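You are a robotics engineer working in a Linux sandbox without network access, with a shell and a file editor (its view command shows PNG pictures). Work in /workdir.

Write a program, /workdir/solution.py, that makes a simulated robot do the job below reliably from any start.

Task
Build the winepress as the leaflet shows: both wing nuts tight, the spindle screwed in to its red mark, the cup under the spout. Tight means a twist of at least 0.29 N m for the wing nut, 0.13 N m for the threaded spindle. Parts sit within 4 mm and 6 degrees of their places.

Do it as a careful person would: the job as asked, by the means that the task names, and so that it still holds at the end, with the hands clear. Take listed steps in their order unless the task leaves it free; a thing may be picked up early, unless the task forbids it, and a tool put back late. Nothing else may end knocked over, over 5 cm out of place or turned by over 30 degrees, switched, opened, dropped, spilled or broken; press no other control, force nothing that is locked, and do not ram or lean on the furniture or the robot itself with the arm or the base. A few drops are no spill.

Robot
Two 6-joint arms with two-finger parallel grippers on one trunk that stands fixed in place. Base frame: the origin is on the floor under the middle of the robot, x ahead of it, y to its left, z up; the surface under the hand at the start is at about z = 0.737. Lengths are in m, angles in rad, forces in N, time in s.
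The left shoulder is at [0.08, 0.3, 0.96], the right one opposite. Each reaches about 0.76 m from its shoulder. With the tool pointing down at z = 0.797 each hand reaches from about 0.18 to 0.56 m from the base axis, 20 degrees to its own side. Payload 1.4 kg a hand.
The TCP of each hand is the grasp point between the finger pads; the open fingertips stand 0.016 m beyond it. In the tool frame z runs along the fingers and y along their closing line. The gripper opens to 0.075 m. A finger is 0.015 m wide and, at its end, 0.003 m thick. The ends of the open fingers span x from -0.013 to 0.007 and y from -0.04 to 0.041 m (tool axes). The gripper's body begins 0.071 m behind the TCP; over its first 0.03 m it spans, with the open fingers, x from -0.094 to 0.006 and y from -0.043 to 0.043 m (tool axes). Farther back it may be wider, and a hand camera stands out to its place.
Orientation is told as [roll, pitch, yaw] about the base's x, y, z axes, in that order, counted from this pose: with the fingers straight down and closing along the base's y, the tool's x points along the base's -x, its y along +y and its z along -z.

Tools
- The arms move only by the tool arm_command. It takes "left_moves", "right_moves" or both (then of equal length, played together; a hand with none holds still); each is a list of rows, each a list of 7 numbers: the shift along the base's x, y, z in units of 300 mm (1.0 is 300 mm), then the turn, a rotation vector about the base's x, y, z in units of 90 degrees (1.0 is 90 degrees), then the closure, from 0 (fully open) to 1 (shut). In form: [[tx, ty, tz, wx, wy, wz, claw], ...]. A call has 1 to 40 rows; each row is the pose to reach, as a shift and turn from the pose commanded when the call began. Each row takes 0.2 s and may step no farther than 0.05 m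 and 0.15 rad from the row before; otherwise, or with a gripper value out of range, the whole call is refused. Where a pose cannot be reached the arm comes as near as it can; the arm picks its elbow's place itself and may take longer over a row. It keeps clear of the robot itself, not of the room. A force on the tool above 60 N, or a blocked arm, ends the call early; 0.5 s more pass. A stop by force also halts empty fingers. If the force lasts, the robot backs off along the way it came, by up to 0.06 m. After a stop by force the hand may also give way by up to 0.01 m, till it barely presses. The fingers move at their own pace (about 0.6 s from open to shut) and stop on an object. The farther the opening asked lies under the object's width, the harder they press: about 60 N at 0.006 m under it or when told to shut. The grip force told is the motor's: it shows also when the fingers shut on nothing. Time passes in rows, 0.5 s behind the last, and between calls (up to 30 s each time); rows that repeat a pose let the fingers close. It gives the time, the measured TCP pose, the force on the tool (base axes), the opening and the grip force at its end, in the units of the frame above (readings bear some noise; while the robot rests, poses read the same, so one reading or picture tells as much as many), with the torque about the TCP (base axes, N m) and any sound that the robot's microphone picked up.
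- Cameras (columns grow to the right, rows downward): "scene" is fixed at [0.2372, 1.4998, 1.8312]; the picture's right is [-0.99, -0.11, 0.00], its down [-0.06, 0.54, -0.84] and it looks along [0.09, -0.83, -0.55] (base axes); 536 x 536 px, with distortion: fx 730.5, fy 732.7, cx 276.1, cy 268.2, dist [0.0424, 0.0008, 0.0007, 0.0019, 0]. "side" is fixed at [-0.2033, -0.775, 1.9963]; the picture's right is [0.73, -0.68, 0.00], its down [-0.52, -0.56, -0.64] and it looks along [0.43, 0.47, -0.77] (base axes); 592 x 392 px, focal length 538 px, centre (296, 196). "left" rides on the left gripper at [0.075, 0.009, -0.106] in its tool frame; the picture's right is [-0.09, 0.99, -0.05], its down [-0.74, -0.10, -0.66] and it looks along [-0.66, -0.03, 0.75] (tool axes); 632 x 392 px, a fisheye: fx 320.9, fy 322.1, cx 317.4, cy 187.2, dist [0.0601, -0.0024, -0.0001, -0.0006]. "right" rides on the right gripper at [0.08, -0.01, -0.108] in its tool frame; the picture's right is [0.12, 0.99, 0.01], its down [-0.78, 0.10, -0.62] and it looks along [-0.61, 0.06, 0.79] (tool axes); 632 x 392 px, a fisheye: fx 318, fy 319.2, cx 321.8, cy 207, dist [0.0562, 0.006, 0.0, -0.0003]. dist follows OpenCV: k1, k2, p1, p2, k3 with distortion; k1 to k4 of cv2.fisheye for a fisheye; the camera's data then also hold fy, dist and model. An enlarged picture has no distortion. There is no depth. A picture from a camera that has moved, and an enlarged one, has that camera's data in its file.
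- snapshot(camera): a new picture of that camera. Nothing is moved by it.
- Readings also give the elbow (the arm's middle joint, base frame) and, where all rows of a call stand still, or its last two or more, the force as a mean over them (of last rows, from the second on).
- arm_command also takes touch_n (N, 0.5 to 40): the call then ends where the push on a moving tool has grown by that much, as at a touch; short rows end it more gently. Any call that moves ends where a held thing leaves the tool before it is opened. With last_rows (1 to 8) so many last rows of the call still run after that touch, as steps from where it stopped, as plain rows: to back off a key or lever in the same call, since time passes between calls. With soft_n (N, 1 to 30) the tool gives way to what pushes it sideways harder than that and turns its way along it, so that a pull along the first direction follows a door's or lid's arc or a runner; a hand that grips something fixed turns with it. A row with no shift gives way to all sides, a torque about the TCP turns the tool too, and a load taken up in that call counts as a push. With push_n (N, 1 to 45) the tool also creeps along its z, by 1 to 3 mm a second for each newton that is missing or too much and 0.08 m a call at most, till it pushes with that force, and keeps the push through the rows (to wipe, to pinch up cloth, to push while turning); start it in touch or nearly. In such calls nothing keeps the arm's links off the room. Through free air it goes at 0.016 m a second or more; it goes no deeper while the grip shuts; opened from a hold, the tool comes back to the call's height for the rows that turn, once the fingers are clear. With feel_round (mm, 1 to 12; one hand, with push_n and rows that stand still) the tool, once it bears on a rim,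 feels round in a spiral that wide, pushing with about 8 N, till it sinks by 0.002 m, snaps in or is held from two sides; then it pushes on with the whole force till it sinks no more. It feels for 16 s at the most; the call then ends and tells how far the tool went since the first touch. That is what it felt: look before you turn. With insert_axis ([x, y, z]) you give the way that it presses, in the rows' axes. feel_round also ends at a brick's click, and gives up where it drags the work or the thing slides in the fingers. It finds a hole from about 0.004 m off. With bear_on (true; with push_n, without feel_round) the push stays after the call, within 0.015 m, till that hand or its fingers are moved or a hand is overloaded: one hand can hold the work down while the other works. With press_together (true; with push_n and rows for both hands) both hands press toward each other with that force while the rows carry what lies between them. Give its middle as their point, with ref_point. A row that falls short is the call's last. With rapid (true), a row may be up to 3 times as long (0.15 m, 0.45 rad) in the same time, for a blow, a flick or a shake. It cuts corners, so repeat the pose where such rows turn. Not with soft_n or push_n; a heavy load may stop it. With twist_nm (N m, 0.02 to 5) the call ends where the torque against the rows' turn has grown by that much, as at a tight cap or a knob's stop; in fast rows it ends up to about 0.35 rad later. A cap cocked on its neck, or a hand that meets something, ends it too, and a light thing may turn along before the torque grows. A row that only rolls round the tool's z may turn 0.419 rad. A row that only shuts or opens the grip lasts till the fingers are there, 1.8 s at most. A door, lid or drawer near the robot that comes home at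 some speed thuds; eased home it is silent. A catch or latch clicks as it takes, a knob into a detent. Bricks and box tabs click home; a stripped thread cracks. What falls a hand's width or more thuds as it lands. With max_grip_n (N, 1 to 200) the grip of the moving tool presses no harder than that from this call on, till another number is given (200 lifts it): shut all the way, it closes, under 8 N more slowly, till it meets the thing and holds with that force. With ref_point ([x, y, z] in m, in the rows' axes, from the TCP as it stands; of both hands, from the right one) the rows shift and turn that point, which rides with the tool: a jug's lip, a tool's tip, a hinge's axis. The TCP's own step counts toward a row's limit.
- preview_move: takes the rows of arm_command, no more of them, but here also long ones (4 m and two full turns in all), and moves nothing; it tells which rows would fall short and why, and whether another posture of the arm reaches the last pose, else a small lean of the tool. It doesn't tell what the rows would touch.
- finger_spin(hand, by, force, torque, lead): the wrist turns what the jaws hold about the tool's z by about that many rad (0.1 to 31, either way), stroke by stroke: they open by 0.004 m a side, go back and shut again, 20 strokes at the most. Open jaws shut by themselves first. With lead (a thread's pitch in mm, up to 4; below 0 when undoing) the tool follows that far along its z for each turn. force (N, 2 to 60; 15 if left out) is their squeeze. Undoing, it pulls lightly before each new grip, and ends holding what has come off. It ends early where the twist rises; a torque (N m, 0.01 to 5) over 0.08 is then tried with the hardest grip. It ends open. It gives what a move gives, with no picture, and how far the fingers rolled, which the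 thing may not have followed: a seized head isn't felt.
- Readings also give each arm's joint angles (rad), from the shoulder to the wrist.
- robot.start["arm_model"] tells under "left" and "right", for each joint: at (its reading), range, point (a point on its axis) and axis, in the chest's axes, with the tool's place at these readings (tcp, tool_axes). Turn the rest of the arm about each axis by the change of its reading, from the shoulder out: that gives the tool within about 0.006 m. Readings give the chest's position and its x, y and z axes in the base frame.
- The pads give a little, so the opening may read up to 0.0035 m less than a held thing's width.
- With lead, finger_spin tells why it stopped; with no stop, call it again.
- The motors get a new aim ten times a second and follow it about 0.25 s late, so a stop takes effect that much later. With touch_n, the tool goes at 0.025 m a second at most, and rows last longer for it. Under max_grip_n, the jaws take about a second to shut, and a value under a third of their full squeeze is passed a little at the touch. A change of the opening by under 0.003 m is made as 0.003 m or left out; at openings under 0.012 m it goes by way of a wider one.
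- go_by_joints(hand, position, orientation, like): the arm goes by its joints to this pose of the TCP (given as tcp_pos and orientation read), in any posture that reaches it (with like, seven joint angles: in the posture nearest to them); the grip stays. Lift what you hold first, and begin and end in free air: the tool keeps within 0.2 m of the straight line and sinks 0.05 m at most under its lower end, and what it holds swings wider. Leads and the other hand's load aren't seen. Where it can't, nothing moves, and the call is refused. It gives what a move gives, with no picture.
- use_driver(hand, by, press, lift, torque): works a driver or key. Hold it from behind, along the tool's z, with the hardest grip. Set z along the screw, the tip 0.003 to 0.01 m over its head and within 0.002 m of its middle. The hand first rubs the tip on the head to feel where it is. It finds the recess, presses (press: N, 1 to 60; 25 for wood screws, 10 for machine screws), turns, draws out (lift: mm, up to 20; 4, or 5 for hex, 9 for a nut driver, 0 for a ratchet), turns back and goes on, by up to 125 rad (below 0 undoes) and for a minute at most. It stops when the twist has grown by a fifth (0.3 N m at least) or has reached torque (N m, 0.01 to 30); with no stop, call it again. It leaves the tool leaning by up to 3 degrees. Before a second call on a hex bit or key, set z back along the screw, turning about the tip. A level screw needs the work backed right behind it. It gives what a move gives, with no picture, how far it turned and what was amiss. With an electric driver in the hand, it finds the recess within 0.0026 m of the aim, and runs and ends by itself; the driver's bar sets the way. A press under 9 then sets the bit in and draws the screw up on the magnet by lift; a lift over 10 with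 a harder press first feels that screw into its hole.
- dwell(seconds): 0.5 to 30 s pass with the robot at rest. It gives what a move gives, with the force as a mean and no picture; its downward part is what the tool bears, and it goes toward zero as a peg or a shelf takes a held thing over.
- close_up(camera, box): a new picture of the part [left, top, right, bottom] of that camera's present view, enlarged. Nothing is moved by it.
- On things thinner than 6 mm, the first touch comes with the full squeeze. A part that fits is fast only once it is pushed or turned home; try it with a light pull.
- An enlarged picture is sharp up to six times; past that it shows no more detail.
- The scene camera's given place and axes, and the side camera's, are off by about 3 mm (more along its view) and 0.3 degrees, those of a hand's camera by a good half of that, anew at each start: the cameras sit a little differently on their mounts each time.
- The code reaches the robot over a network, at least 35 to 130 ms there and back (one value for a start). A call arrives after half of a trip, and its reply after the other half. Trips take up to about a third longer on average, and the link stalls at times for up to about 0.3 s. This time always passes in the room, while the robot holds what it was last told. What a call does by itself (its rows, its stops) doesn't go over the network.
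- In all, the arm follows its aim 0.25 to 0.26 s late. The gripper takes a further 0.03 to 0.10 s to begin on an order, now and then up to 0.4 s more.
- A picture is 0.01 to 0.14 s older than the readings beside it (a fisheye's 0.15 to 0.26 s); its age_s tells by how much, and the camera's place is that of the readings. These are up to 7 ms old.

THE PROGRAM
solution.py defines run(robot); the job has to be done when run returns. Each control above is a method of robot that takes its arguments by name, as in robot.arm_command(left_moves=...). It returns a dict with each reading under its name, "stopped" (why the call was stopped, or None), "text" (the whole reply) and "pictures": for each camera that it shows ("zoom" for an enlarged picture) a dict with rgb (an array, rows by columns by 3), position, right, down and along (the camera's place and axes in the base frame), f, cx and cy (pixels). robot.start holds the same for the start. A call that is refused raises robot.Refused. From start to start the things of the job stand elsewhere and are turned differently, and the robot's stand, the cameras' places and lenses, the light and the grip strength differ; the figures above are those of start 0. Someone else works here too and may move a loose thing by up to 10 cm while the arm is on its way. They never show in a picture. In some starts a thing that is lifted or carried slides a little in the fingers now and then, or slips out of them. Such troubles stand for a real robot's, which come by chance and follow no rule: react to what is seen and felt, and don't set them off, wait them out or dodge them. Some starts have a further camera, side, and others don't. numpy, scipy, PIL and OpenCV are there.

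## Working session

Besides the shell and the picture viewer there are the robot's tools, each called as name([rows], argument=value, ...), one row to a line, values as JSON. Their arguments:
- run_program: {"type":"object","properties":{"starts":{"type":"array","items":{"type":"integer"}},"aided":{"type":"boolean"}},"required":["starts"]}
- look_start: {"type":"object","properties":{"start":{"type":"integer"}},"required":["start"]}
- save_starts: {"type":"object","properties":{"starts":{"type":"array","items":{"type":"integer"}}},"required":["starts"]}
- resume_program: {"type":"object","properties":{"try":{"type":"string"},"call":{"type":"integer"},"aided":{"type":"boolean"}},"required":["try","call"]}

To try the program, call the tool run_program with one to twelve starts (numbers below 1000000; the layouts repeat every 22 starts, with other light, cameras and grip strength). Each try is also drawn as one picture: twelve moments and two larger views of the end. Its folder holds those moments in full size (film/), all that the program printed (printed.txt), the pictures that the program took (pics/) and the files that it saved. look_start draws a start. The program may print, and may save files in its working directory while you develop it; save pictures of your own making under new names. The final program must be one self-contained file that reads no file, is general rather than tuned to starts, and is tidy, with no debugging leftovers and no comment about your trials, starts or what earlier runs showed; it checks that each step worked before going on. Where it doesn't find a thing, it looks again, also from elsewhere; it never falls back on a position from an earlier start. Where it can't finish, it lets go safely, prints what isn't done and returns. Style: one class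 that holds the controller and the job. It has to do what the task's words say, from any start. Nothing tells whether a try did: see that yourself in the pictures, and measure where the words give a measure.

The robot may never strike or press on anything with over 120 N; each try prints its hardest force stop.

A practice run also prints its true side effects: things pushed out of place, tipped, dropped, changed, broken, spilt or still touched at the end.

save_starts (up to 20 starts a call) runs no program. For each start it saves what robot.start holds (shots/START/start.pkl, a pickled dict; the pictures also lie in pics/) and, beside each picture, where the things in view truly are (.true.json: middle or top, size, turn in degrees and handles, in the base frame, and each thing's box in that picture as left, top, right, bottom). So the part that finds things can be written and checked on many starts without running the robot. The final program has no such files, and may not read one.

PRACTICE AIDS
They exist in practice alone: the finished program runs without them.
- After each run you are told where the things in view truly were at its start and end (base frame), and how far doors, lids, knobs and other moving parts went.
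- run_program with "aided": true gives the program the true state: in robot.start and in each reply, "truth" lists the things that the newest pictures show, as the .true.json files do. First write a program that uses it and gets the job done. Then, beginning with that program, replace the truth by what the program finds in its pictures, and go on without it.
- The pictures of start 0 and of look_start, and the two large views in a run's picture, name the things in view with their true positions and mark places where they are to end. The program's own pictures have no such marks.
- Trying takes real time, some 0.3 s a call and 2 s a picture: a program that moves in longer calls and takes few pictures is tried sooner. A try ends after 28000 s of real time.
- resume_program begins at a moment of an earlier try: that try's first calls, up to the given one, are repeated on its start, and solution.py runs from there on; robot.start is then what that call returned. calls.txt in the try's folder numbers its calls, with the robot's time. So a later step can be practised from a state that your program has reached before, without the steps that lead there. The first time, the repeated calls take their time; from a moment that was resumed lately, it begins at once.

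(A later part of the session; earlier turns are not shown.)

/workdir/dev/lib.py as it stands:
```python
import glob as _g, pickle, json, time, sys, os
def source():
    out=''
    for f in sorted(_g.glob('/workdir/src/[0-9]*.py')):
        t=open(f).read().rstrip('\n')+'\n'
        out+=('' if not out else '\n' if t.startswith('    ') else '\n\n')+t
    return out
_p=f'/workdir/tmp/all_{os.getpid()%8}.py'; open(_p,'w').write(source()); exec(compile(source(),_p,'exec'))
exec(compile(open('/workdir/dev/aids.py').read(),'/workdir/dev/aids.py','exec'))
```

```bash
cd /workdir && cat src/60_seeing.py
```

```text
    # ------------------------------------------------------------ finding things

    @property
    def scene(self):
        return self.things + [self.table]

    def place_views(self, shots, reads):
        """Fits each of the survey's (arm, view) shots to the press on its own; returns the views that show it."""
        press, good = self.press, []
        shown = [len(patches(view, [press], self.scene)[0]) / norm(view.eye - press.at) for _, view in shots]
        beliefs = [(arm.errors, arm.doubt, arm.read) for arm in self.arms]
        for k in list(np.argsort(shown)[::-1]) * 2:
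            arm, view = shots[k]
            if view not in good:
                arm.stand_at(reads[k])
                hand, wide = view.carrier, arm.hand_doubt() + spread(7, 1)
                hand.local = arm.hand.pose
                score = align([view], [press], hand, wide, self.scene, 9)
                if score > 0.4 and matched(fit([(view, press)], [hand], [wide], self.scene, 0.012)[0]) > 0.42:
                    good.append(view)
                    arm.learn(hand.local, spread(6, 0.7))
        for arm, (errors, doubt, read) in zip(self.arms, beliefs):
            arm.believe(errors, doubt)
            arm.stand_at(read)
        return good

    def register(self, shots):
        """Finds the press in the survey's shots, and with it the table, the kit's size and the arms' errors."""
        views = [view for _, view in shots]
        hands = [view.carrier for view in views]
        reads = [hand.local for hand in hands]
        chart = Chart(views, self.table.at[2], [])
        chart.range = np.all(np.abs(chart.places[..., :2] - [0.52, 0]) < [0.25, 0.33], -1)
        for _, guess in chart.guesses("press", *rests("press", MM), MM, 8):
            self.press.local = guess
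            for hand, read in zip(hands, reads):
                hand.local = read
            good = self.place_views(shots, reads)
            if len(good) >= len(views) / 2:
                break
            self.note("no press at", guess[:3, 3], len(good))
        else:
            raise Failed("the press was not found")
        joints = [arm.inverse(read) for (arm, _), read in zip(shots, reads)]
        priors = [(arm.errors.copy(), arm.doubt.copy()) for arm in self.arms]
        for reach in (0.006, 0.005, 0.003):
            rows = [np.vstack([owner.influence(angles)[:, 6:] * (owner is arm) for (owner, _), angles in zip(shots, joints)])
                    for arm in self.arms]
            doubt = block_diag(*[spread(1.2, 0.3)] * len(views)) + sum(
                some @ prior[6:, 6:] @ some.T for some, (_, prior) in zip(rows, priors))
            back = sum(some @ (mean - arm.errors)[6:] for some, (mean, _), arm in zip(rows, priors, self.arms))
            believed = [arm.place(angles) for (arm, _), angles in zip(shots, joints)]
            outlines, _ = fit([(view, self.press) for view in good], [self.press] + hands,
                              [spread(30, [0.03, 0.03, 5]), doubt], self.scene, reach,
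                              [self.press.local] + believed, np.r_[np.zeros(6), back, 0], 0.05, [self.press])
            seen = np.concatenate([offset(start, hand.local) for start, hand in zip(believed, hands)]) - back
            for arm, some, (mean, prior) in zip(self.arms, rows, priors):
                gain = prior[:, 6:] @ some.T @ np.linalg.inv(doubt + block_diag(*[spread(1, 0.2)] * len(views)))
                arm.believe(mean + gain @ seen, prior)
        for arm, some in zip(self.arms, rows):
            arm.distrust(0.005)  # from here on the press is the datum, wherever it truly stands
            prior, noise = arm.doubt, block_diag(*[spread(1.6, 0.36)] * len(views))
            gain = prior[:, 6:] @ some.T @ np.linalg.inv(some @ prior[6:, 6:] @ some.T + noise)
            arm.believe(arm.errors, prior - 0.985 * gain @ some @ prior[6:])
        self.scale = self.press.scale
        self.note("press", len(good), self.press.at.round(3).tolist(), round(self.scale / MM, 3))

    def best_views(self, views, body, count=3):
        """The views that show most of a body from nearest by."""
        shown = [len(Outline(view, body, view.sees(self.scene + [body]), 150)) / norm(view.eye - body.middle) for view in views]
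        return [views[k] for k in np.argsort(shown)[::-1][:count] if shown[k] > 0.3 * max(shown)]

    def appraise(self, part, views, least, fallen=False):
        """Fits a part, from about where it is put, to the views; tells how sure it is to be there (up to 2), if above the least."""
        views, scene = self.best_views(views, part), self.scene + [part]
        leans = min(slant(part.pose, rest) for rest in rests(part.name, part.scale, True)) > 0.06
        if not fallen and align(views, [part], part, level_spread(part, 5, min(25, 0.6 / part.radius)), scene, 5) < max(0.3, least - 0.8):
            return 0.0
        views = [view.kept(view.carrier.pose) for view in views]
        doubt = level_spread(part, 4, 8, 3 if leans else 1.5 if part.at[2] > self.table.at[2] + 0.05 else 0.2)
        outlines, _ = fit([(view, part) for view in views], [part] + [view.carrier for view in views],
                          [doubt] + [spread(1.5, 0.01)] * len(views), scene, max(0.005, 0.05 * part.radius),
                          resize=0.05 * (part.name == "leaflet"), sized=[part])
        inside = min(thing.distance(0.8 * part.skin(part.pose) + 0.2 * part.middle).min() for thing in self.things)
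        if len(outlines) <= fallen or inside < -0.002 - 0.03 * part.radius:
            return 0.0
        shown = max(len(outline) / len(Outline(outline.view, part, [part]))
                    * outline.view.inside(outline.view.project(part.skin(part.pose))).mean() for outline in outlines)
        present = np.average([presence(outline.view, part, self.scene) for outline in outlines], weights=[*map(len, outlines)])
        self.detail = (present, matched(outlines), shown)  # dev
        return min(1.0, shown + 0.2) * (present + matched(outlines)) - 0.1 * leans

    def missed(self, part):
        """How often a part has been missed in this place."""
        return sum(name == part.name and norm(place - part.middle) < 0.02 for name, place in self.misses)

    def find(self, name, views, chart, known=(), least=0.55):
        """Looks for a part in poses known from before, on the open table and then on other things; adds it to the things."""
        scale, found, best = 0.96 * MM if name == "leaflet" else self.scale, None, -math.inf
        guesses = [guess for rest in rests(name, scale) for guess in chart.guesses(name, rest, scale, 10)]
        guesses = [*known, *[guess for _, guess in sorted(guesses, key=lambda guess: -guess[0])[:12]]]
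        scores = []  # dev
        for fallen in (False, True):
            if fallen:
                may_have = best < 1.08 and name in GRIPS and self.surveys > 1 and chart.range.any()
                guesses, least = fallen_guesses(name, scale, views, self.scene, chart) if may_have else [], 0.78
            for guess in guesses:
                part = Body(name, SHAPES[name], guess, scale=scale)
                if best < 1.3 or norm(part.middle - found.middle) < 0.015:
                    score = self.appraise(part, views, max(best, least), fallen)
                    scores.append((score, part.middle))  # dev
                    if score > max(least, best + 0.2 * self.missed(part)):
                        best, found = score - 0.2 * self.missed(part), part
        if found:
            self.note(name, round(best, 2), round(max([s for s, at in scores if norm(at - found.middle) > 0.03] + [0]), 2), found.middle.round(3).tolist(), end="; ")
            self.things.append(found)
            chart.erase(chart.under(found, 0.008))
        return found

    def chart(self, views):
        """A chart of the table top within reach, less the things that are known."""
        chart = Chart(views, self.table.at[2], self.things)
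        places = carry(inv(self.press.pose), chart.places)[..., :2]
        chart.erase(np.any((places < self.bounds[0] + [0, 0.03]) | (places > self.bounds[1] - 0.02), -1))
        chart.range = chart.open & (np.min([norm((chart.places - arm.base)[..., :2], axis=-1) for arm in self.arms], 0) < 0.92)
        for thing in self.things:
            cells = chart.under(thing, 0.004)
            chart.erase(cells)
            chart.range &= ~cells | (thing.name != "leaflet")
        return chart

    def find_fixtures(self, views):
        """Finds the table top, the leaflet and the rack with its staves."""
        top = carry(inv(self.press.pose), Chart(views, self.table.at[2], self.things).top())[:, :2]
        (front, right), (back, left) = np.percentile(top, [0.2, 99.8], axis=0)
        self.bounds = np.clip([[front, min(right, -left)], [back, max(left, -right)]], *BENCH * MM)
        self.table.shape = Shape([box("green", *self.bounds.T / MM, (-30, 0))])
        chart = self.chart(views)
        rack = self.find("full rack", views, chart)
        if not rack:
            raise Failed("the rack was not found")
        rack.name, rack.shape = "rack", SHAPES["rack"]
        self.things += [Body("stave", SHAPES["stave"], pose(self.scale * np.array(place)), rack, self.scale)
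                        for place in RACK_PLACES]

    def follow_rack(self, views):
        """Finds the rack anew if it has been moved."""
        rack, things = self.named("rack")[0], self.things
        if not self.still_there(rack, views, 0.38):
            self.things = [thing for thing in things if rack not in (thing, thing.parent)]
            found, self.things = self.find("rack", views, self.chart(views), [rack.pose]), things
            if found:
                rack.local = min(found.pose, found.pose @ turn(z=PI), key=lambda frame: norm(frame - rack.pose))

    def take_stock(self, views):
        """Finds anew all that lies loose on the table."""
        loose = [thing for thing in self.things if thing.parent is None and thing.name not in ("press", "rack", "leaflet")]
        self.things = [thing for thing in self.things if thing not in loose]
        for names in (("leaflet", "foot ring", "top ring", "beam", "plate"), ("block", "stave", "wing nut", "spindle", "cup")):
            chart = self.chart(views)
            for name in names:
                for _ in range(COUNTS.get(name, 1) - len(self.named(name))):
                    known = [thing.pose for thing in loose if thing.name == name]
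                    if name == "stave":
                        self.find(name, views, chart, known + [self.named("rack")[0].spot(*at).pose for at in RACK_PLACES], 0.75)
                    else:
                        self.find(name, views, chart, known)

    def still_there(self, part, views, least=0.24):
        """Whether the views bear out a part in its place, as far as they show that place."""
        views, local = [view.kept(view.carrier.pose) for view in self.best_views(views, part, 4)], part.local
        outlines, _ = fit([(view, part) for view in views], [part] + [view.carrier for view in views],
                          [spread(1.5, [1.5, 1.5, 6])] + [spread(1, 0.01)] * len(views), self.scene, 0.004)
        part.local = local
        self.note(round(100 * matched(outlines)), end=" ")
        return not outlines or matched(outlines) > least

    def true_mount(self, arm, views):
        """Corrects the camera's place on the hand by where it shows the fingers, open at the start and shut in the views."""
        fingers, start = Body("fingers"), self.robot.start
        pictures = [(start["pictures"][arm.name], start[arm.name + "_width"])] + [(view.picture, arm.opening) for view in views]
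        pairs = [(View(picture, Body("camera"), arm.mount), Body("jaws", Shape(finger_solids(opening / MM)), parent=fingers))
                 for picture, opening in pictures]
        fit(pairs, [fingers], [spread(2, 0.1)], [], 0.005)
        arm.mount = inv(fingers.local) @ arm.mount
        for view in views + [arm.camera]:
            view.mount = arm.mount

    def survey(self):
        """Looks over the table with both hands' cameras, each time from somewhat other places."""
        first, shots = not self.named("rack"), []
        for arm in self.arms:
            self.rest(arm, 0.4)
            self.open(arm, 0.004)
        for arm in self.arms:
            for posture in ((0.4, 0, 1.76), (-0.15, 0, 1.76), (-0.75, 0.1, 1.55), (-0.5, 0.65, 0.8), (0.15, 0.65, 0.85)):
                swing, shoulder, elbow = posture + self.random.uniform(-0.1, 0.1, 3) * [2, 1, 1] * bool(self.surveys)
                joints = np.array([arm.side * swing, shoulder, elbow, *self.REST[3:]])
                if first or self.gaps(arm.balls(joints, arm.opening)).min() > 0.025:
                    self.travel(arm, joints)
                    view = self.shoot(arm) if first else self.get_bearings(arm)
                    shots.append((arm, view.kept(arm.read if first else arm.hand.pose)))
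            self.rest(arm)
            if not self.surveys:
                self.true_mount(arm, [view for owner, view in shots if owner is arm])
        self.surveys += 1
        views = [view for _, view in shots]
        if first:
            self.register(shots)
            self.find_fixtures(views)
        self.follow_rack(views)
        gone = [part for part in self.things if part.parent is self.press and not self.still_there(part, views)]
        for part in gone:
            part.attach(None)
        self.take_stock(views)
        if gone:
            raise Undone(f"the {gone[0].name} is no longer in its place")

    def vantage(self, arm, part, aside):
        """A pose of the hand in which its camera sees a part from nearby, about this far round it from the arm's base."""
        others, skin, moves = [thing for thing in self.things if thing is not part], part.skin(part.pose), []
        for share, dip, far in itertools.product((0.2, 1, 1.8), range(35, 120, 10), (0.22, 0.26, 0.3, 0.36)):
            hand = arm.stance(part.middle, heading(part.middle - arm.base) + share * aside, dip * DEG, far)
            eye = carry(hand, arm.mount[:3, 3])
            hidden = np.mean(cast(others, eye, unit(skin - eye))[0] < norm(skin - eye, axis=1) - 0.005)
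            strain = self.strain(arm, [hand, shifted(hand, -0.015 * UP)], arm.opening)
            moves.append(Move(strain + 5 * far + 2 * hidden + 0.6 * abs(share - 1) + 0.004 * abs(dip - 55), end=hand))
        if min(moves).strain == math.inf:
            self.misses.append((part.name, part.middle))
            raise Failed(f"the {part.name} is out of reach")
        return min(moves).end

    def look_closer(self, part):
        """Finds a loose part anew, about where it is thought to be, in views from nearby; returns it."""
        arm, views = min(self.arms, key=lambda arm: norm(arm.base - part.middle)), []
        for aside in (-0.4, 0.4):
            self.travel(arm, self.vantage(arm, part, aside))
            views.append(self.get_bearings(arm).kept(arm.hand.pose))
        self.things.remove(part)
        chart = self.chart(views)
        chart.range &= norm((chart.places - part.middle)[..., :2], axis=-1) < 0.13
        found = self.find(part.name, views, chart, [part.pose], 0.8)
        if not found:
            self.misses.append((part.name, part.middle))
            raise Failed(f"the {part.name} is not seen from nearby")
        return found

    def named(self, name):
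        return [thing for thing in self.things if thing.name == name]

    # ------------------------------------------------------------ looking closely

    def shoot(self, arm, about=None, radius=0.0):
        """A new view from an arm's camera, enlarged to a ball about a point if one is given."""
        if about is None:
            picture = self.robot.snapshot(camera=arm.name)["pictures"][arm.name]
        else:
            lens = arm.camera
            half = np.clip(lens.focal[0] * radius / norm(about - lens.eye), 55, 190)
            middle = np.clip(lens.project(about), half, lens.size - half)
            picture = self.robot.close_up(camera=arm.name, box=[*map(float, np.r_[middle - half, middle + half])])
            picture = picture["pictures"]["zoom"]
        return View(picture, arm.hand, arm.mount)

    def look(self, views, doubts, marks=(), reach=0.005, sure=0.45):
        """Fits the hands, and the bodies within their doubts, to fresh views; the marks stand fast.

        Tells how well the first body fits, or if it is hidden the rest. Unless that is as good as sure, it is searched for farther afield."""
        hands, shown, tries = [arm.hand for arm in self.arms], [*doubts, *marks], []
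        free, scene = hands + list(doubts), self.scene + hands
        before = [body.local for body in free]
        spins = range(30, 180, 30) if shown[0].name in THREADS and shown[0].parent is self.press else []
        for wide, spin in [(0, 0), (1, 0), (2.5, 0)] + [(0, spin) for spin in spins]:
            first = [local @ turn(z=spin * DEG * (body is shown[0])) for body, local in zip(free, before)]
            spreads = [arm.hand_doubt() + spread(2 * wide, 0) for arm in self.arms]
            spreads += [doubt * (1 + wide) ** 2 for doubt in doubts.values()]
            for body, local in zip(free, first):
                body.local = local
            for view in views * bool(wide):
                align([view], [body for body in shown if body.parent is not view.carrier], view.carrier,
                      spreads[hands.index(view.carrier)], scene)
            if wide and doubts:
                align(views, [body for body in shown if free[-1] in (body, body.parent)], free[-1], spreads[-1], scene)
            outlines, left = fit(list(itertools.product(views, shown)), free, spreads, scene, reach, first)
            scores = matched(outlines, shown[0]) or matched(outlines), matched(outlines)
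            tries.append((sum(scores) - 0.02 * wide - 0.07 * bool(spin), wide, scores[0], left, [body.local for body in free]))
            self.outlines = outlines if tries[-1][0] >= max(t[0] for t in tries) else self.outlines  # dev
            if min(scores) > sure:
                break
        _, wide, score, left, poses = max(tries, key=lambda entry: entry[0])
        for body, local in zip(free, poses):
            body.local = local
        for arm, block in zip(self.arms, (slice(0, 6), slice(6, 12))):
            arm.distrust(2 * wide * MM)
            arm.learn(arm.hand.local, left=left[block, block])
        self.tries = [(round(t[2] * 100), round((t[0] - t[2] + 0.02 * t[1]) * 100)) for t in tries]  # dev
        return score

    def get_bearings(self, arm):
        """Finds anew where the hand is, from a full view of the press; returns the view."""
        view, wide = self.shoot(arm), arm.hand_doubt() + spread(3, 0.7)
        align([view], [self.press], arm.hand, wide, self.scene, 6)
        outlines, left = fit([(view, self.press)], [arm.hand], [wide], self.scene, 0.006)
        if matched(outlines) > 0.35:
            arm.learn(arm.hand.local, left[:6, :6])
        arm.loosen(1.0)
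        return view
```

```bash
cd /workdir && ls runs | tail -12; ls runs/052_start80 | head; cat dev/ed.py; cat dev/go.py; cat dev/build.py
```

```text
051_start56
051_start58
051_start60
051_start62
052_start47
052_start49
052_start50
052_start57
052_start63
052_start67
052_start68
052_start80
rec
def rep(f,*pairs):
    f='/workdir/'+f; s=open(f).read()
    for a,b in zip(pairs[::2],pairs[1::2]):
        assert s.count(a)==1,(s.count(a),a); s=s.replace(a,b)
    open(f,'w').write(s)
def func(f,name,text):
    """replace a def (any indent) by text"""
    import re
    f='/workdir/'+f; L=open(f).read().split('\n'); i=[k for k,l in enumerate(L) if re.match(r'\s*def '+name+r'\(',l)]; assert len(i)==1,name; i=i[0]
    ind=len(L[i])-len(L[i].lstrip()); j=i+1
    while j<len(L) and (not L[j].strip() or len(L[j])-len(L[j].lstrip())>ind): j+=1
    while not L[j-1].strip(): j-=1
    open(f,'w').write('\n'.join(L[:i]+(text.strip('\n').split('\n') if text else [])+L[j+(not text):]))
CP=None; PREP=lambda b:0; FIRST=0; LAST=99; ONLY=None; MAXFAIL=3
class Enough(BaseException): pass
def run(robot):
    import traceback, builtins
    b=begin(robot,CP); PREP(b); out=sys.stdout; sys.stdout=open('log.txt','w'); t0=time.time(); fails=[]; last=['']
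    steps=[s for k,s in enumerate(b.steps()) if ((k in ONLY) if ONLY else FIRST<=k<=LAST)]
    Builder.steps=lambda s: steps
    def pr(*a,**k):
        k['flush']=True
        if a and a[0]=='DONE': last[0]=a[1]; return mark(b,f'{a[1]} real {time.time()-t0:.0f}')
        builtins.print(*a,**k)
        if a and str(a[0]).startswith('Trying'):
            fails.append(f'@{b.robot.n}'+a[0].split(':')[1].replace(' the','')[:34]); mark(b,'FAIL')
            if len(fails)>=MAXFAIL: raise Enough
    globals()['print']=pr
    try: b.build()
    except Enough: pass
    except Exception as e:
        traceback.print_exc(file=sys.stdout); mark(b,'CRASH'); fails.append('CRASH '+repr(e))
    sys.stdout=out; print('last:',last[0],*fails,'real',round(time.time()-t0))
"""build.py [experiment.py] [NAME=VALUE ...] -> /workdir/solution.py"""
import sys
exec(open('/workdir/dev/lib.py').read().split('_p=')[0])
text=source()
for a in sys.argv[1:]:
    if a==sys.argv[1]: text+='\n'+open('/workdir/dev/aids.py').read()
    text+='\n'+(a if '=' in a else open(a).read())+'\n'
compile(text,'solution.py','exec'); open('/workdir/solution.py','w').write(text); print(len(text.splitlines()),'lines')
```

```bash
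cd /workdir && cat dev/aids.py; cat dev/lib.py | head -80; grep -v "^   leg" runs/052_start67/log.txt | sed -n 1,40p | cut -c1-170
```

```text
import pickle, json, time, sys, os, glob as _g
from PIL import Image
np.set_printoptions(precision=2,suppress=True,linewidth=170)
def draw(view,outlines,sc=1):
    im=cv2.resize(view.picture['rgb'],None,fx=sc,fy=sc,interpolation=cv2.INTER_CUBIC)
    for o in outlines:
        if o.view is not view or not len(o): continue
        uv=(view.project(o.body.point(o.local))+0.5)*sc-0.5
        for k,u in enumerate(uv):
            c=(255,255,0) if o.match is None else ((0,255,255) if o.match[k]>0.4 else (255,0,255))
            if np.abs(u).max()<9000: cv2.circle(im,(int(u[0]*16),int(u[1]*16)),6,c,-1,cv2.LINE_AA,4)
    return im
def tile(ims,nc,f='/workdir/tmp/m1.png'):
    H=max(i.shape[0] for i in ims); W=max(i.shape[1] for i in ims); nr=(len(ims)+nc-1)//nc
    o=np.zeros((H*nr,W*nc,3),np.uint8)
    for k,im in enumerate(ims): o[(k//nc)*H:(k//nc)*H+im.shape[0],(k%nc)*W:(k%nc)*W+im.shape[1]]=im
    Image.fromarray(o).save(f)
def truth(i):
    seen={}
    for f in _g.glob(f'/workdir/shots/{i}/pics/*.true.json'):
        for t in json.load(open(f))['things']: seen[(t['name'],tuple(t['centre']))]=t
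    return list(seen.values())
def tw(t): return np.r_[t[:3]/MM,t[3:]/DEG].round(1)
Builder.note=lambda s,*a,**k: print(*a,flush=True,**k)
class Fake:
    def __init__(s,start): s.start=start
def survey_of(i):
    log=pickle.load(open(sorted(_g.glob(f'/workdir/runs/00[89]_start{i}/survey.pkl'))[-1],'rb'))
    b=Builder(Fake(log['start'])); A={a.name:a for a in b.arms}
    return b,[(A[n],View(p,Body('h',gripper_shape(4),read),A[n].mount)) for n,read,p in log['shots']],log
def true_scale(i):
    t={x['name']:x for x in truth(i)}
    return t['cross beam']['size'][0]/0.216, t['slotted foot ring']['foot_top_z'][0]
NAMES={'slotted foot ring':'foot ring','beech stave':'stave','grooved top ring':'top ring','pressing plate':'plate','cross beam':'beam','juice cup':'cup','wing nut':'wing nut'}
def true_world(i):
    sc,z=true_scale(i); out=[]
    for t in truth(i):
        n=NAMES[t['name']]
        if n!='wing nut': out.append(Body(n,SHAPES[n],pose((*t['centre'][:2],z+(n=='stave')*0.006*sc))@turn(z=t['yaw']*DEG),scale=sc*MM))
    return out
import io
class _P(pickle.Pickler):
    def persistent_id(s,o):
        if isinstance(o,Shape):
            return next((('S',n) for n,x in SHAPES.items() if x is o),None)
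        if isinstance(o,type) and o.__name__ in('Body','Arm','Shape','Solid','View','Grasp','Outline','Plan'): return ('C',o.__name__)
class _U(pickle.Unpickler):
    def persistent_load(s,k): return SHAPES[k[1]] if k[0]=='S' else globals()[k[1]]
def dumps(o): f=io.BytesIO(); _P(f).dump(o); return f.getvalue()
def loads(d): return _U(io.BytesIO(d)).load()
def dump(b): return dumps({k:v for k,v in b.__dict__.items() if k!='robot'})
def restore(f,robot=None,cls=None):
    cls=cls or Builder; b=cls.__new__(cls); b.__dict__.update(loads(pickle.load(open(f,'rb')))); b.robot=robot
    for k,v in dict(misses=[],surveys=1,mishaps=collections.Counter(),tight=[],daring=0.0).items(): b.__dict__.setdefault(k,v)
    for a in b.arms:
        a.__dict__.pop("socket",None); a.__dict__.setdefault("squeeze",0); a.limits[4]=(-1.35,1.35)
        if a.aim.ndim==2:
            a.aim=a.inverse(a.aim); a.lead=np.zeros(6); a.droop=np.array([0,-6,22,-21,0,0])*1e-3; a.command=a.forward(a.aim-a.droop)
    return b
def why(b,arm,T,opening,ignore=()):
    q=arm.solve(T); B=arm.balls(q,opening); w=np.clip(0.15*norm(B[:,:3]-T[:3,3],axis=1),0.004,0.02); g=b.gaps(B,ignore); k=np.argmin(g/w)
    body=min([x for x in b.scene+[b.trunk] if x not in ignore],key=lambda x:x.distance(B[k:k+1,:3])[0])
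    return f"slack {arm.slack(q):.2f} gap {g[k]*1e3:.1f}/{w[k]*1e3:.0f} ball {(carry(inv(T),B[k,:3])*1e3).round()} {body.name}"
class _P(pickle.Pickler):
    def persistent_id(s,o):
        if isinstance(o,Shape): return next((('S',n) for n,x in SHAPES.items() if x is o),None)
        if isinstance(o,type) and o.__name__ in('Body','Arm','Shape','Solid','View','Grip','Outline'): return ('C',o.__name__)
class Counting:
    """dev proxy: counts calls"""
    def __init__(s,robot,n=0): s.r=robot; s.n=n; s.start=robot.start; s.Refused=robot.Refused; s.last=robot.start
    def __getattr__(s,k):
        f=getattr(s.r,k)
        def g(**a):
            s.n+=1; r=f(**a)
            if 'clock' in r: s.last=r
            odd=[l.replace('; the commanded pose is now the measured one','; =m') for l in r['text'].split('\n') if l and not l.startswith(('stops so far','clock','left_','right_','chest','left joints','right joints'))]
            if odd and k not in('snapshot','close_up'): print(f'  [{s.n}',*odd,end=']\n')
            return r
        return g
def mark(b,label):
    pickle.dump(dump(b),open(f'cp_{b.robot.n}.pkl','wb')); print(f'## {label}: call {b.robot.n} t={b.robot.last.get("clock")}',flush=True)
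def begin(robot,cp=None):
    if not cp: return Builder(Counting(robot))
    run,n=cp; return restore(_g.glob(f'/workdir/runs/{run}*/cp_{n}.pkl')[0],Counting(robot,n))
_look=Builder.look
QUIET=False
def _look2(s,views,doubts,marks=(),reach=0.005,sure=0.45):
    h0=[a.hand.pose for a in s.arms]; p0=[p.local for p in doubts]
    r=_look(s,views,doubts,marks,reach,sure); n=getattr(s.robot,'n',0); o=s.__dict__.pop('outlines')
    if not QUIET: print(f'  look{n}',*[f'{a.name[0]}{tw(offset(h,a.hand.pose))}' for a,h in zip(s.arms,h0) if views[0].carrier is a.hand],*[f'{p.name[:4]}{tw(offset(q,p.local))}' for p,q in zip(doubts,p0)],*['%d/%d'%t for t in s.tries])
    tile([draw(v,o) for v in views],len(views),f'look{n}.jpg')
    return r
Builder.look=_look2
def tw(t): return '['+' '.join(f'{x:.1f}' for x in t[:3]/MM)+'|'+' '.join(f'{x:.1f}' for x in t[3:]/DEG)+']'
def pic(run,n):
    f=_g.glob(f'/workdir/runs/{run}*/pics/{n:03d}_*.png')[0]; p=json.load(open(f[:-3]+'json')); p['rgb']=np.array(Image.open(f).convert('RGB')); return p
def cp(run,n): return restore(_g.glob(f'/workdir/runs/{run}*/cp_{n}.pkl')[0])
def plot(series,W=1250,H=130,lim=None,label=''):
    im=np.full((H,W,3),255,np.uint8); lo,hi=lim or (min(np.min(s) for s in series),max(np.max(s) for s in series))
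    Y=lambda y:(H-4-(np.asarray(y)-lo)/(hi-lo+1e-9)*(H-8)); cv2.line(im,(0,int(Y(0))),(W,int(Y(0))),(200,200,200)); im[-1]=0
    for s,c in zip(series,((0,0,0),(255,0,0),(0,150,0),(0,0,255),(200,150,0))):
        P=np.c_[np.linspace(3,W-3,len(s)),Y(s)]; cv2.polylines(im,[(P*16).astype(np.int32)],False,c,1,cv2.LINE_AA,4)
    cv2.putText(im,f'{label} {lo:.1f}..{hi:.1f}',(2,10),0,0.35,(0,0,0)); return im
def resync(b,n):
    b.robot.n=n
    for a in b.arms:
        a.update(b.robot.start); a.aim=a.joints; a.command=a.forward(a.aim+a.lead-a.droop)
def topview(b,extra=(),px=420):
    X,Y=np.meshgrid(np.linspace(.95,.15,int(.8*px)),np.linspace(.65,-.7,int(1.35*px)),indexing='ij'); P=np.c_[X.ravel(),Y.ravel(),0*X.ravel()+.75]; e=np.array([.5,0,20.])
    d,c,n=cast(b.scene+[b.trunk]+list(extra),e,unit(P-e)); C=np.array([x or (255,255,255) for x in COLOURS.values()],np.uint8)
    return C[c].reshape(*X.shape,3)
def who(b,arm,q,only=None):
    load = None if arm.held is None else arm.held.skin(arm.held.local)
    B=arm.balls(q,arm.opening,load); bodies=only or [x for x in b.scene+[b.trunk] if x is not arm.held]
    G=np.array([x.distance(B[:,:3],0.2)-B[:,3] for x in bodies]); i,k=np.unravel_index(G.argmin(),G.shape)
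    return f'{G.min()*1e3:.0f} ball{k}{(B[k]*1e3).round().astype(int).tolist()} {bodies[i].name} other {b.other(arm).apart(B)*1e3-40:.0f}'
class _P(pickle.Pickler):
    def persistent_id(s,o):
        if isinstance(o,Shape): return next((('S',n) for n,x in SHAPES.items() if x is o),None)
        if isinstance(o,View): return ('V',{k:v for k,v in o.picture.items() if k!='rgb'},o.picture['rgb'].shape,o.carrier,o.mount)
        if isinstance(o,type) and o.__name__ in('Body','Arm','Shape','Solid','View','Grip','Outline','Move'): return ('C',o.__name__)
class _U(pickle.Unpickler):
    def persistent_load(s,k):
        if k[0]=='V':
            p=dict(k[1]); p['rgb']=np.array(Image.open(p['file']).convert('RGB')) if 'file' in p else np.zeros(k[2],np.uint8); return View(p,k[3],k[4])
        return SHAPES.get(k[1]) if k[0]=='S' else globals()[k[1]]
_ga=Counting.__getattr__
def _ga2(s,k):
    g=_ga(s,k)
    def h(**a):
        r=g(**a)
        for p in (r.get('pictures') or {}).values():
            os.makedirs('rec',exist_ok=True); p['file']=os.path.abspath(f'rec/p{s.n}.png'); cv2.imwrite(p['file'],p['rgb'][...,::-1],[cv2.IMWRITE_PNG_COMPRESSION,1])
        if r.get('pictures') and r.get('truth'): s.__dict__['true']=r['truth']
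        return r
    return h
Counting.__getattr__=_ga2
def recorded(name):
    f=getattr(Builder,name)
    def g(s,*a,**k):
        if not isinstance(s.robot,Counting): return f(s,*a,**k)
        n0=s.robot.n; d=dumps(({k:v for k,v in s.__dict__.items() if k!='robot'},a,k)); shots=[]; sh=Builder.shoot
        def shoot(*x,**y): v=sh(s,*x,**y); shots.append({k:v for k,v in v.picture.items() if k!='rgb'}); return v
        s.shoot=shoot
        try: return f(s,*a,**k)
        finally:
            del s.shoot; os.makedirs('rec',exist_ok=True); pickle.dump((d,shots,s.robot.__dict__.get('true')),open(f'rec/{name}{s.robot.n}.pkl','wb'))
    setattr(Builder,name,g)
for _n in ('inspect','sight','get_bearings'): recorded(_n)
def replay(f):
    """-> builder (whose shoot gives the recorded pictures), args, kwargs, truth"""
    d,shots,true=pickle.load(open(f,'rb')); st,a,k=loads(d); b=Builder.__new__(Builder); b.daring=0.0; b.__dict__.update(st); b.robot=None; it=iter(shots*9)
    def shoot(arm,*x,**y): p=dict(next(it)); p['rgb']=np.array(Image.open(p['file']).convert('RGB')); return View(p,arm.hand,arm.mount)
    if 'inspect' in f and isinstance(a[1],Body): a=a[:1]+a[2:]
    b.shoot=shoot; return b,a,k,true

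def rezero(b):
    for a in b.arms: a.droop=np.array([0,-5,18,-18,0,0])*1e-3; a.aim=a.joints; a.command=a.forward(a.aim+a.lead-a.droop)
def views_of(i):
    d,V=pickle.load(open(f'/workdir/state/views{i}.pkl','rb')); b=Builder.__new__(Builder); b.__dict__.update(loads(d)); b.robot=None
    return b,[View(p,Body('hand',gripper_shape(4),l),m) for p,l,m in V]
def chartpic(c,layer=1):
    M=np.linalg.inv(np.array([[1,0.4,0.12],[-1,0.4,0.12],[0,-0.8,0.12]])); im=np.clip(np.exp((c.tones[layer]+TONES[PAINT['green']])@M)-10,0,255)
    return (im*(0.45+0.55*(c.open&(c.known[0,...,0]>.3)))[...,None]).astype(np.uint8)[::-1,::-1].copy()
import glob as _g, pickle, json, time, sys, os
def source():
    out=''
    for f in sorted(_g.glob('/workdir/src/[0-9]*.py')):
        t=open(f).read().rstrip('\n')+'\n'
        out+=('' if not out else '\n' if t.startswith('    ') else '\n\n')+t
    return out
_p=f'/workdir/tmp/all_{os.getpid()%8}.py'; open(_p,'w').write(source()); exec(compile(source(),_p,'exec'))
exec(compile(open('/workdir/dev/aids.py').read(),'/workdir/dev/aids.py','exec'))grep: runs/052_start67/log.txt: No such file or directory
```

```bash
cd /workdir && ls -la runs/052_start67 runs/052_start80 runs/051_start62 | head -20; du -sh runs; ls runs | wc -l; find runs -name "cp_*.pkl" | wc -l; find runs -name log.txt | wc -l; ls state tmp | head -80; cat tmp/both.sh; cat dev/sim.py
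```

```text
runs/051_start62:
total 36
drwxr-xr-x   3 agent agent 12288 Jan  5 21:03 .
drwxr-xr-x 122 agent agent  4096 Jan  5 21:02 ..
drwxr-xr-x   2 agent agent 20480 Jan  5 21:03 rec

runs/052_start67:
total 36
drwxr-xr-x   3 agent agent 12288 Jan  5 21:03 .
drwxr-xr-x 122 agent agent  4096 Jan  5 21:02 ..
drwxr-xr-x   2 agent agent 20480 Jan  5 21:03 rec

runs/052_start80:
total 36
drwxr-xr-x   3 agent agent 12288 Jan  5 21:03 .
drwxr-xr-x 122 agent agent  4096 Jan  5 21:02 ..
drwxr-xr-x   2 agent agent 20480 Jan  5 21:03 rec
10G	runs
120
629
54
state:
stock0.pkl
stock1.pkl
stock10.pkl
stock11.pkl
stock12.pkl
stock13.pkl
stock2.pkl
stock3.pkl
stock4.pkl
stock5.pkl
stock6.pkl
stock7.pkl
stock8.pkl
stock9.pkl
survey0.pkl
survey1.pkl
survey10.pkl
survey11.pkl
survey12.pkl
survey13.pkl
survey14.pkl
survey15.pkl
survey16.pkl
survey17.pkl
survey2.pkl
survey3.pkl
survey4.pkl
survey5.pkl
survey6.pkl
survey7.pkl
survey8.pkl
survey9.pkl
views0.pkl
views1.pkl
views10.pkl
views11.pkl
views12.pkl
views13.pkl
views2.pkl
views3.pkl
views4.pkl
views5.pkl
views6.pkl
views7.pkl
views8.pkl
views9.pkl

tmp:
L00.png
L01.png
L02.png
L03.png
L04.png
L05.png
L06.png
L07.png
L08.png
L09.png
L10.png
L11.png
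L12.png
L13.png
a.png
a.py
a1.py
a2.py
a3.py
all_0.py
all_1.py
all_2.py
all_3.py
all_4.py
all_5.py
all_6.py
all_7.py
b00.png
b01.png
b02.png
b03.png
export OMP_NUM_THREADS=1 OPENBLAS_NUM_THREADS=1
cd /workdir; (python3 $1 $2 > tmp/o1.txt 2>&1 & python3 $1 $3 > tmp/o2.txt 2>&1; wait); cat tmp/o1.txt tmp/o2.txt | sed 's/  */ /g; s/\. / /g'
"""offline smoke test: ideal robot, no vision. usage: sim.py [p=0.02] layouts..."""
import sys,os; A=sys.argv[1:]; sys.argv=['x']
exec(open('/workdir/dev/p1.py').read())
P=[float(a[2:]) for a in A if a.startswith('p=')]; P=P[0] if P else 0; A=[int(a) for a in A if a.isdigit()]
class Sim:
    class Refused(Exception): pass
    def __init__(s,b): s.b=b; s.cmd={a.name:a.command.copy() for a in b.arms}; s.w={a.name:0.004 for a in b.arms}; s.n=0; s.worst=(1,'')
    def arm_command(s,**k):
        (key,rows),=k.items(); n=key[:-6]; a=[a for a in s.b.arms if a.name==n][0]; c0=s.cmd[n]; s.n+=1; last=np.zeros(7)
        assert 0<len(rows)<=40
        for r in np.array(rows):
            if norm(r[:3]-last[:3])*.3>.05 or norm(rotvec(pose((0,0,0),rot(r[3:6]*PI/2)@rot(last[3:6]*PI/2).T)))>.15: raise s.Refused('step')
            last=r; c=pose(c0[:3,3]+r[:3]*.3,rot(r[3:6]*PI/2)@c0[:3,:3]); q=a.inverse(c)+a.droop
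            g=s.b.gaps(a.balls(q,s.w[n]),[a.held]).min()
            if a.held and sys._getframe(2).f_code.co_name=='travel':
                m=carry(a.place(q)@a.held.local,a.held.shape.middle*s.b.scale); s.__dict__.setdefault('car',[]).append((carry(inv(s.b.press.pose),m)[0]-s.b.bounds[0,0],m[2]-s.b.table.at[2]))
            if g<s.worst[0]: s.worst=(g,s.b.what+' '+sys._getframe(3).f_code.co_name)
        s.cmd[n]=c; w=(1-r[6])*FULL_OPENING; f=sys._getframe(3).f_code.co_name; L=sys._getframe(3).f_locals
        if f=='pick' and 'exact' in L: s.stop=n,L['grip'].width*s.b.scale
        if f=='regrip' and 'width' in L and sys._getframe(2).f_code.co_name=='open': s.stop=n,L['width']*s.b.scale
        if getattr(s,'stop',[0])[0]==n: s.__dict__.setdefault('blk',{})[n]=s.stop[1]; s.stop=[0]
        blk=s.__dict__.setdefault('blk',{})
        if n in blk and w>blk[n]: del blk[n]
        s.w[n]=blk.get(n,w); out={'text':'','stopped':None}
        for e in s.b.arms:
            T=e.forward(e.inverse(s.cmd[e.name])+e.droop-e.lead); m=e.name
            out.update({m+'_tcp_pos':T[:3,3],m+'_orientation':Rotation.from_matrix(T[:3,:3]@TOOL_DOWN.T).as_euler('xyz'),m+'_width':s.w[m],m+'_grasp_force':0,m+'_wrist_force':[0,0,0],m+'_ft_torque':[0,0,0.6*(f=='stroke' and sys._getframe(4).f_locals['part'].at[2]<L['seat'].at[2])]})
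        return out
for i in A:
    b=world(i); t=time.time(); rng=np.random.default_rng(i); b.what=''
    for a in b.arms: a.anchor()
    b.robot=Sim(b)
    def note(s,*a,**k):
        if a[0]=='DONE': s.what='after '+a[1]
    Builder.note=note
    b.shoot=lambda arm,*a: arm.camera; b.get_bearings=lambda arm: arm.camera; b.look=lambda *a,**k: 0.0 if rng.random()<P else 0.7
    b.still_there=lambda *a: True; st=b.start_thread; b.start_thread=lambda *a: rng.random()<0.6 or st(*a)
    def stock(v):
        for n in SHAPES: b.things=[x for x in b.things if x not in [y for y in b.named(n) if True][COUNTS.get(n,1):]]
    b.take_stock=stock
    class C: range=np.ones(1,bool); places=np.zeros((1,3))
    b.chart=lambda v:C()
    def find(name,views,chart,known,best): b.things.append(Body(name,SHAPES[name],known[0],scale=b.scale)); return b.things[-1]
    if os.environ.get('OFF'):
        done=set(); rel=b.release
        def release(arm,*a):
            part=arm.held; rel(arm,*a)
            if sys._getframe(1).f_code.co_name=='put' and part.name in LOOSE_FITS and part.name not in done: done.add(part.name); part.local=shifted(part.local,[0.003,0.002,0])
        b.release=release
    b.find=find; b.build()
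    print(i,b.robot.n,'calls; worst gap %.1f %s'%(b.robot.worst[0]*1e3,b.robot.worst[1]),f'{time.time()-t:.0f}s',flush=True)
    c=np.array(b.robot.car); print('   carry rows',len(c),'beyond edge %.2f within 5cm %.2f'%((c[:,0]<0).mean(),(c[:,0]<.05).mean()),'heights',np.percentile(c[:,1],[25,50,75,90,100]),'edge x %.2f'%(b.press.at[0]+b.bounds[0,0]))
```

```bash
cd /workdir && diff -rq src tmp/src_052; ls -la src solution.py; ls runs/052_start67/rec | wc -l; ls runs/052_start67/rec | head -5; find runs -name log.txt | sort | tail -8; uptime; cat src/35_search.py
```

```text
Only in src: 00_head.py
Only in src: 10_geometry.py
Only in src: 20_parts.py
Only in src: 30_vision.py
Only in src: 35_search.py
Only in src: 40_arm.py
Only in src: 45_grips.py
Only in src: 50_motion.py
Only in src: 60_seeing.py
Only in src: 70_handling.py
Only in src: 75_placing.py
Only in src: 80_screwing.py
Only in src: 90_job.py
-rw-r--r-- 1 agent agent 150680 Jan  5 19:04 solution.py

src:
total 168
drwxr-xr-x  2 agent agent  4096 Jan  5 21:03 .
drwxr-xr-x 11 agent agent  4096 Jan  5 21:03 ..
-rw-r--r--  1 agent agent   868 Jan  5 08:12 00_head.py
-rw-r--r--  1 agent agent 11219 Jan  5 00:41 10_geometry.py
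-rw-r--r--  1 agent agent  8084 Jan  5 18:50 20_parts.py
-rw-r--r--  1 agent agent 21432 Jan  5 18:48 30_vision.py
-rw-r--r--  1 agent agent  6973 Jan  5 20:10 35_search.py
-rw-r--r--  1 agent agent 12739 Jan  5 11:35 40_arm.py
-rw-r--r--  1 agent agent  5151 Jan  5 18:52 45_grips.py
-rw-r--r--  1 agent agent 10822 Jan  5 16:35 50_motion.py
-rw-r--r--  1 agent agent 19151 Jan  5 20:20 60_seeing.py
-rw-r--r--  1 agent agent 19132 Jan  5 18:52 70_handling.py
-rw-r--r--  1 agent agent  9939 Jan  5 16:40 75_placing.py
-rw-r--r--  1 agent agent  7563 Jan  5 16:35 80_screwing.py
-rw-r--r--  1 agent agent  6859 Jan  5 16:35 90_job.py
0
runs/048_start28/log.txt
runs/048_start29/log.txt
runs/048_start30/log.txt
runs/048_start45/log.txt
runs/049_start29/log.txt
runs/049_start30/log.txt
runs/049_start32/log.txt
runs/049_start39/log.txt
 21:13:27 up 21 min,  0 users,  load average: 0.00, 0.05, 0.08
class Surplus:
    """What a view shows beyond a known scene: edges, by their doubled direction, and the colours of a missing part."""

    def __init__(self, view, scene, shape):
        self.view, size = view, tuple(view.size)
        coarse = np.stack(np.mgrid[:view.size[1] // 4, :view.size[0] // 4][::-1], -1) * 4 + 1.5
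        depth, paint, normal = [image.reshape(*coarse.shape[:2], -1) for image in
                                cast(view.sees(scene), view.eye, view.rays(coarse.reshape(-1, 2)))]
        depth = np.minimum(depth, 2).astype(np.float32)
        steps = cv2.morphologyEx(np.dstack([30 * depth, paint + normal]), cv2.MORPH_GRADIENT, np.ones((3, 3)))
        even = (paint[..., 0] != PAINT["unknown"]) & (paint[..., 0] != PAINT["paper"])
        even, plain = [cv2.resize(np.float32(mask), size) for mask in (even, even & (steps.max(-1) < 0.7))]
        down, right = np.gradient(np.log(view.rgb + 10), axis=(0, 1))
        edges = np.stack([right ** 2 - down ** 2, 2 * right * down, right ** 2 + down ** 2], -1).sum(2)
        change = view.tones - cv2.resize(np.nan_to_num(TONES[paint[..., 0]]), size)
        light = np.median(change[cv2.resize(depth, size) < 1], 0)
        own = np.min([norm(view.tones - light - TONES[colour], axis=-1) for colour in set(shape.colours)], 0)
        colour = np.clip((norm(change - light, axis=-1) - own) / 0.4, -0.5, 0.5) * np.exp(-(own / 0.5) ** 2)
        self.image = np.dstack([edges[..., :2] / (edges[..., 2:] + 0.05 ** 2) * (0.35 + 0.65 * plain[..., None]),
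                                0.4 * colour * even, cv2.resize(depth, size)]).astype(np.float32)

    def scores(self, frames, edges, blur):
        """For a part with these edges (m) at each of the frames: the evidence for it, and the weight of that."""
        image = np.dstack([cv2.GaussianBlur(self.image[..., :3], (0, 0), blur), self.image[..., 3]])
        frames, result = (inv(self.view.pose) @ frames).astype(np.float32), np.zeros((2, len(frames)))
        shown = self.view.inside(self.view.lens(frames[:, :3, 3]))
        if shown.any():
            axes = frames[shown, :3, :3].transpose(0, 2, 1)
            points = edges[:, :3] @ axes + frames[shown, None, :3, 3]
            pixels, far = self.view.lens(points), norm(points, axis=-1)
            x, y = np.moveaxis(self.view.lens(points + edges[:, 3:] @ axes) - pixels, -1, 0)
            cosine, sine, colour, depth = np.moveaxis(self.view.sample(pixels, image), -1, 0)
            weight = (far < depth + 0.01) * self.view.inside(pixels) * np.minimum(0.35 / far, 1) ** 2
            worth = colour - (cosine * (x * x - y * y) + sine * 2 * x * y) / (x * x + y * y + 1e-3)
            result[:, shown] = (worth * weight).mean(1), weight.mean(1)
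        return result


def spun(places, random):
    """Level frames at the places, turned at random."""
    frames = np.tile(np.eye(4), (len(places), 1, 1))
    frames[:, :3, :3] = Rotation.from_rotvec(random.uniform(0, 2 * PI, (len(places), 1)) * UP).as_matrix()
    frames[:, :3, 3] = places
    return frames


def bedded(part, places, ground, random):
    """Poses in which a part, turned at random, comes to lie at the places; ground tells the height under points."""
    tips = [turn(*angle * DEG * way) for way in np.r_[np.eye(2), -np.eye(2)] for angle in (0, 7, 14, 21, 30, 42)]
    frames = np.array([tip @ shifted(part.pose, -part.middle) for tip in tips])
    skins = np.array([part.skin(frame)[::len(part.shape.skin) // 40 + 1] for frame in frames], np.float32)
    spins = spun(places, random)
    under = ground(skins[0] @ spins[:, :3, :3].transpose(0, 2, 1) + places[:, None])
    heights = (under[:, None] - skins[..., 2]).max(-1).reshape(len(places), 4, -1)
    heights[..., 1:] += np.cumsum(np.diff(heights) > 0, -1)  # it tips only as far as that lowers it
    heights = heights.reshape(len(places), -1)
    spins[:, 2, 3] = heights.min(1)
    return spins @ frames[heights.argmin(1)]


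def fallen_guesses(name, scale, views, scene, chart):
    """The likeliest poses of a part that may have fallen over, or onto other things, within the chart's range."""
    random, shape, flats = np.random.default_rng(0), SHAPES[name], list(rests(name, scale, True))
    cells, heights, middle = chart.places[chart.range], chart.places[..., 2].astype(np.float32), np.r_[scale * shape.middle, 1]
    depth = cast(scene, cells[0] + 20 * UP, unit(cells - cells[0] - 20 * UP))[0]
    heights[chart.range] += np.maximum(norm(cells - cells[0] - 20 * UP, axis=1) - depth, 0)
    raised = cv2.blur(heights, (2 * int(shape.radius * scale / chart.CELL),) * 2)[chart.range] > cells[0, 2] + 1e-4
    cells, heights = cells[raised | (name in FALLEN)], cv2.erode(cv2.dilate(heights, np.ones((5, 5))), np.ones((6, 6)))
    if not len(cells):
        return []

    def ground(points):
        return heights.take(np.round((points[..., :2] - chart.CORNER) / chart.CELL).astype(int) @ [chart.COUNTS[1], 1], mode="clip")

    def ranked(frames, count, blur, most):
        """The frames, the likeliest first, but only so many from each small square of the table."""
        edges = (scale * shape.edges[np.linspace(0, len(shape.edges) - 1, count).astype(int)]).astype(np.float32)
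        evidence, weight = np.hstack([sum(surplus.scores(batch, edges, blur) for surplus in surpluses)
                                      for batch in np.array_split(frames, len(frames) // 15000 + 1)])
        frames = frames[np.argsort(-evidence / (weight + 1.5))]
        squares = np.round((frames @ middle)[:, :2] / 0.05) @ [100, 1]
        order = np.argsort(squares, kind="stable")
        return frames[np.sort(order[np.arange(len(order)) - np.searchsorted(squares[order], squares[order]) < most])]

    surpluses, kept, found = [Surplus(view, scene, shape) for view in views], [], []
    for rest, some in itertools.product(flats, np.array_split(np.tile(cells, (10, 1)), len(cells) // 2000 + 1)):
        some = some + random.normal(0, 0.001, some.shape)
        level = spun(np.c_[some[:, :2], ground(some)], random) @ rest
        kept.append(ranked(np.r_[level, bedded(Body(name, shape, rest, scale=scale), some, ground, random)], 24, 2.5, 20)[:1000])
    frames = ranked(np.vstack(kept), 48, 2.0, 60)
    for wide in (1.0, 0.7, 0.4):
        steps = [pose(random.normal(0, 0.002 * wide, 3), rot(random.normal(0, 0.07 * wide, 3))) for _ in range(15)]
        steps = pose(middle[:3]) @ np.array(steps + [np.eye(4)]) @ pose(-middle[:3])
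        frames = ranked((frames[:int(2000 * wide ** 2), None] @ steps).reshape(-1, 4, 4), 48, 0.5 + 1.5 * wide, 40 * wide - 15.5)
    for frame in frames[:10]:  # it may well lie flat there instead
        place = (frame @ middle)[:2]
        for rest in flats:
            axis = 2 * (abs(rest[2, 2]) < 0.9)
            if slant(frame, rest) < 0.9:
                found.append(pose((*place, ground(place))) @ turn(z=heading(frame[:, axis]) - heading(rest[:, axis])) @ rest)
    return found + list(frames[:10])
```

```bash
cd /workdir && du -sh * | sort -h | tail -8; du -s runs/* | sort -n | tail -30 | awk '{printf "%d %s; ", $1/1000, $2}'; find . -type f | wc -l; cat dev/p1.py | head -30
```

```text
148K	solution.py
164K	src
208K	dev
1.5M	start0
40M	tmp
177M	shots
340M	state
10G	runs
114 runs/033_start12; 116 runs/045_start28; 120 runs/045_start39; 127 runs/036_start5; 134 runs/045_start32; 140 runs/045_start30; 141 runs/036_start13; 171 runs/044_start33; 174 runs/048_start29; 176 runs/045_start41; 196 runs/037_start13; 197 runs/036_start34; 201 runs/047_start30; 213 runs/037_start33; 260 runs/037_start34; 278 runs/044_start23; 328 runs/037_start5; 349 runs/048_start30; 362 runs/043_start24; 362 runs/044_start31; 377 runs/049_start32; 382 runs/043_start44; 392 runs/043_start37; 393 runs/049_start30; 402 runs/044_start25; 426 runs/044_start26; 448 runs/048_start28; 479 runs/048_start45; 481 runs/049_start39; 520 runs/049_start29; 26518
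exec(open('/workdir/dev/lib.py').read())
def world(i):
    b=restore(f'/workdir/state/survey{i}.pkl'); s=b.scale
    for rack in b.named('full rack'):
        rack.name='rack'; rack.shape=SHAPES['rack']; b.things+=[Body('stave',SHAPES['stave'],pose(s*np.array(p)),rack,s) for p in RACK_PLACES]
    return b
def main(i):
    b=world(i); P=b.press; t=time.time(); out=[]
    Builder.note=lambda *a,**k:None
    def pick(m):
        g=m.grip; out.append(f"{m.arm.name[0]}{g.tilt}{'^%d'%g.above if g.above else ''}{'~' if g.rough is not None else ''}"+(f":{m.strain:.0f}" if m.strain>3 else '')); m.part.parent=None; m.part.local=m.start; b.cur=m.part
    def lay(arm,f): b.cur.local=f; out[-1]+='>'
    def put(arm,path): b.cur.local=path[-1].pose; b.cur.attach(P)
    def tighten(part,seat):
        a,tilt,lo,hi=b.sweep(part,seat); out.append(f'({a.name[0]}{tilt},{(hi-lo)/DEG:.0f})'); part.local=seat.local
    b.pick,b.lay_down,b.put,b.tighten,b.look_closer=pick,lay,put,tighten,lambda p:p
    b.inspect=b.survey=b.set_jaws=b.travel=b.slide=b.settle=b.open=lambda *a:None
    b.hand_for=lambda *a: out.append('=') if out[-1]!='=' else None
    b.sight=lambda *a: out.append('drag')
    for what,step in b.steps()[1:]:
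        if 'stave' not in what or what.endswith(' 1'): out.append(what.split()[-1][:3].upper() if 'stave' not in what else 'ST')
        try: step()
        except Failed as e:
            out.append('!!'+str(e)[:14])
            if 'cup' not in what: break
    print(i,' '.join(out),f'{time.time()-t:.0f}s',flush=True)
if 'p1' in sys.argv[0]:
    for i in map(int,sys.argv[1:]): main(i)
```

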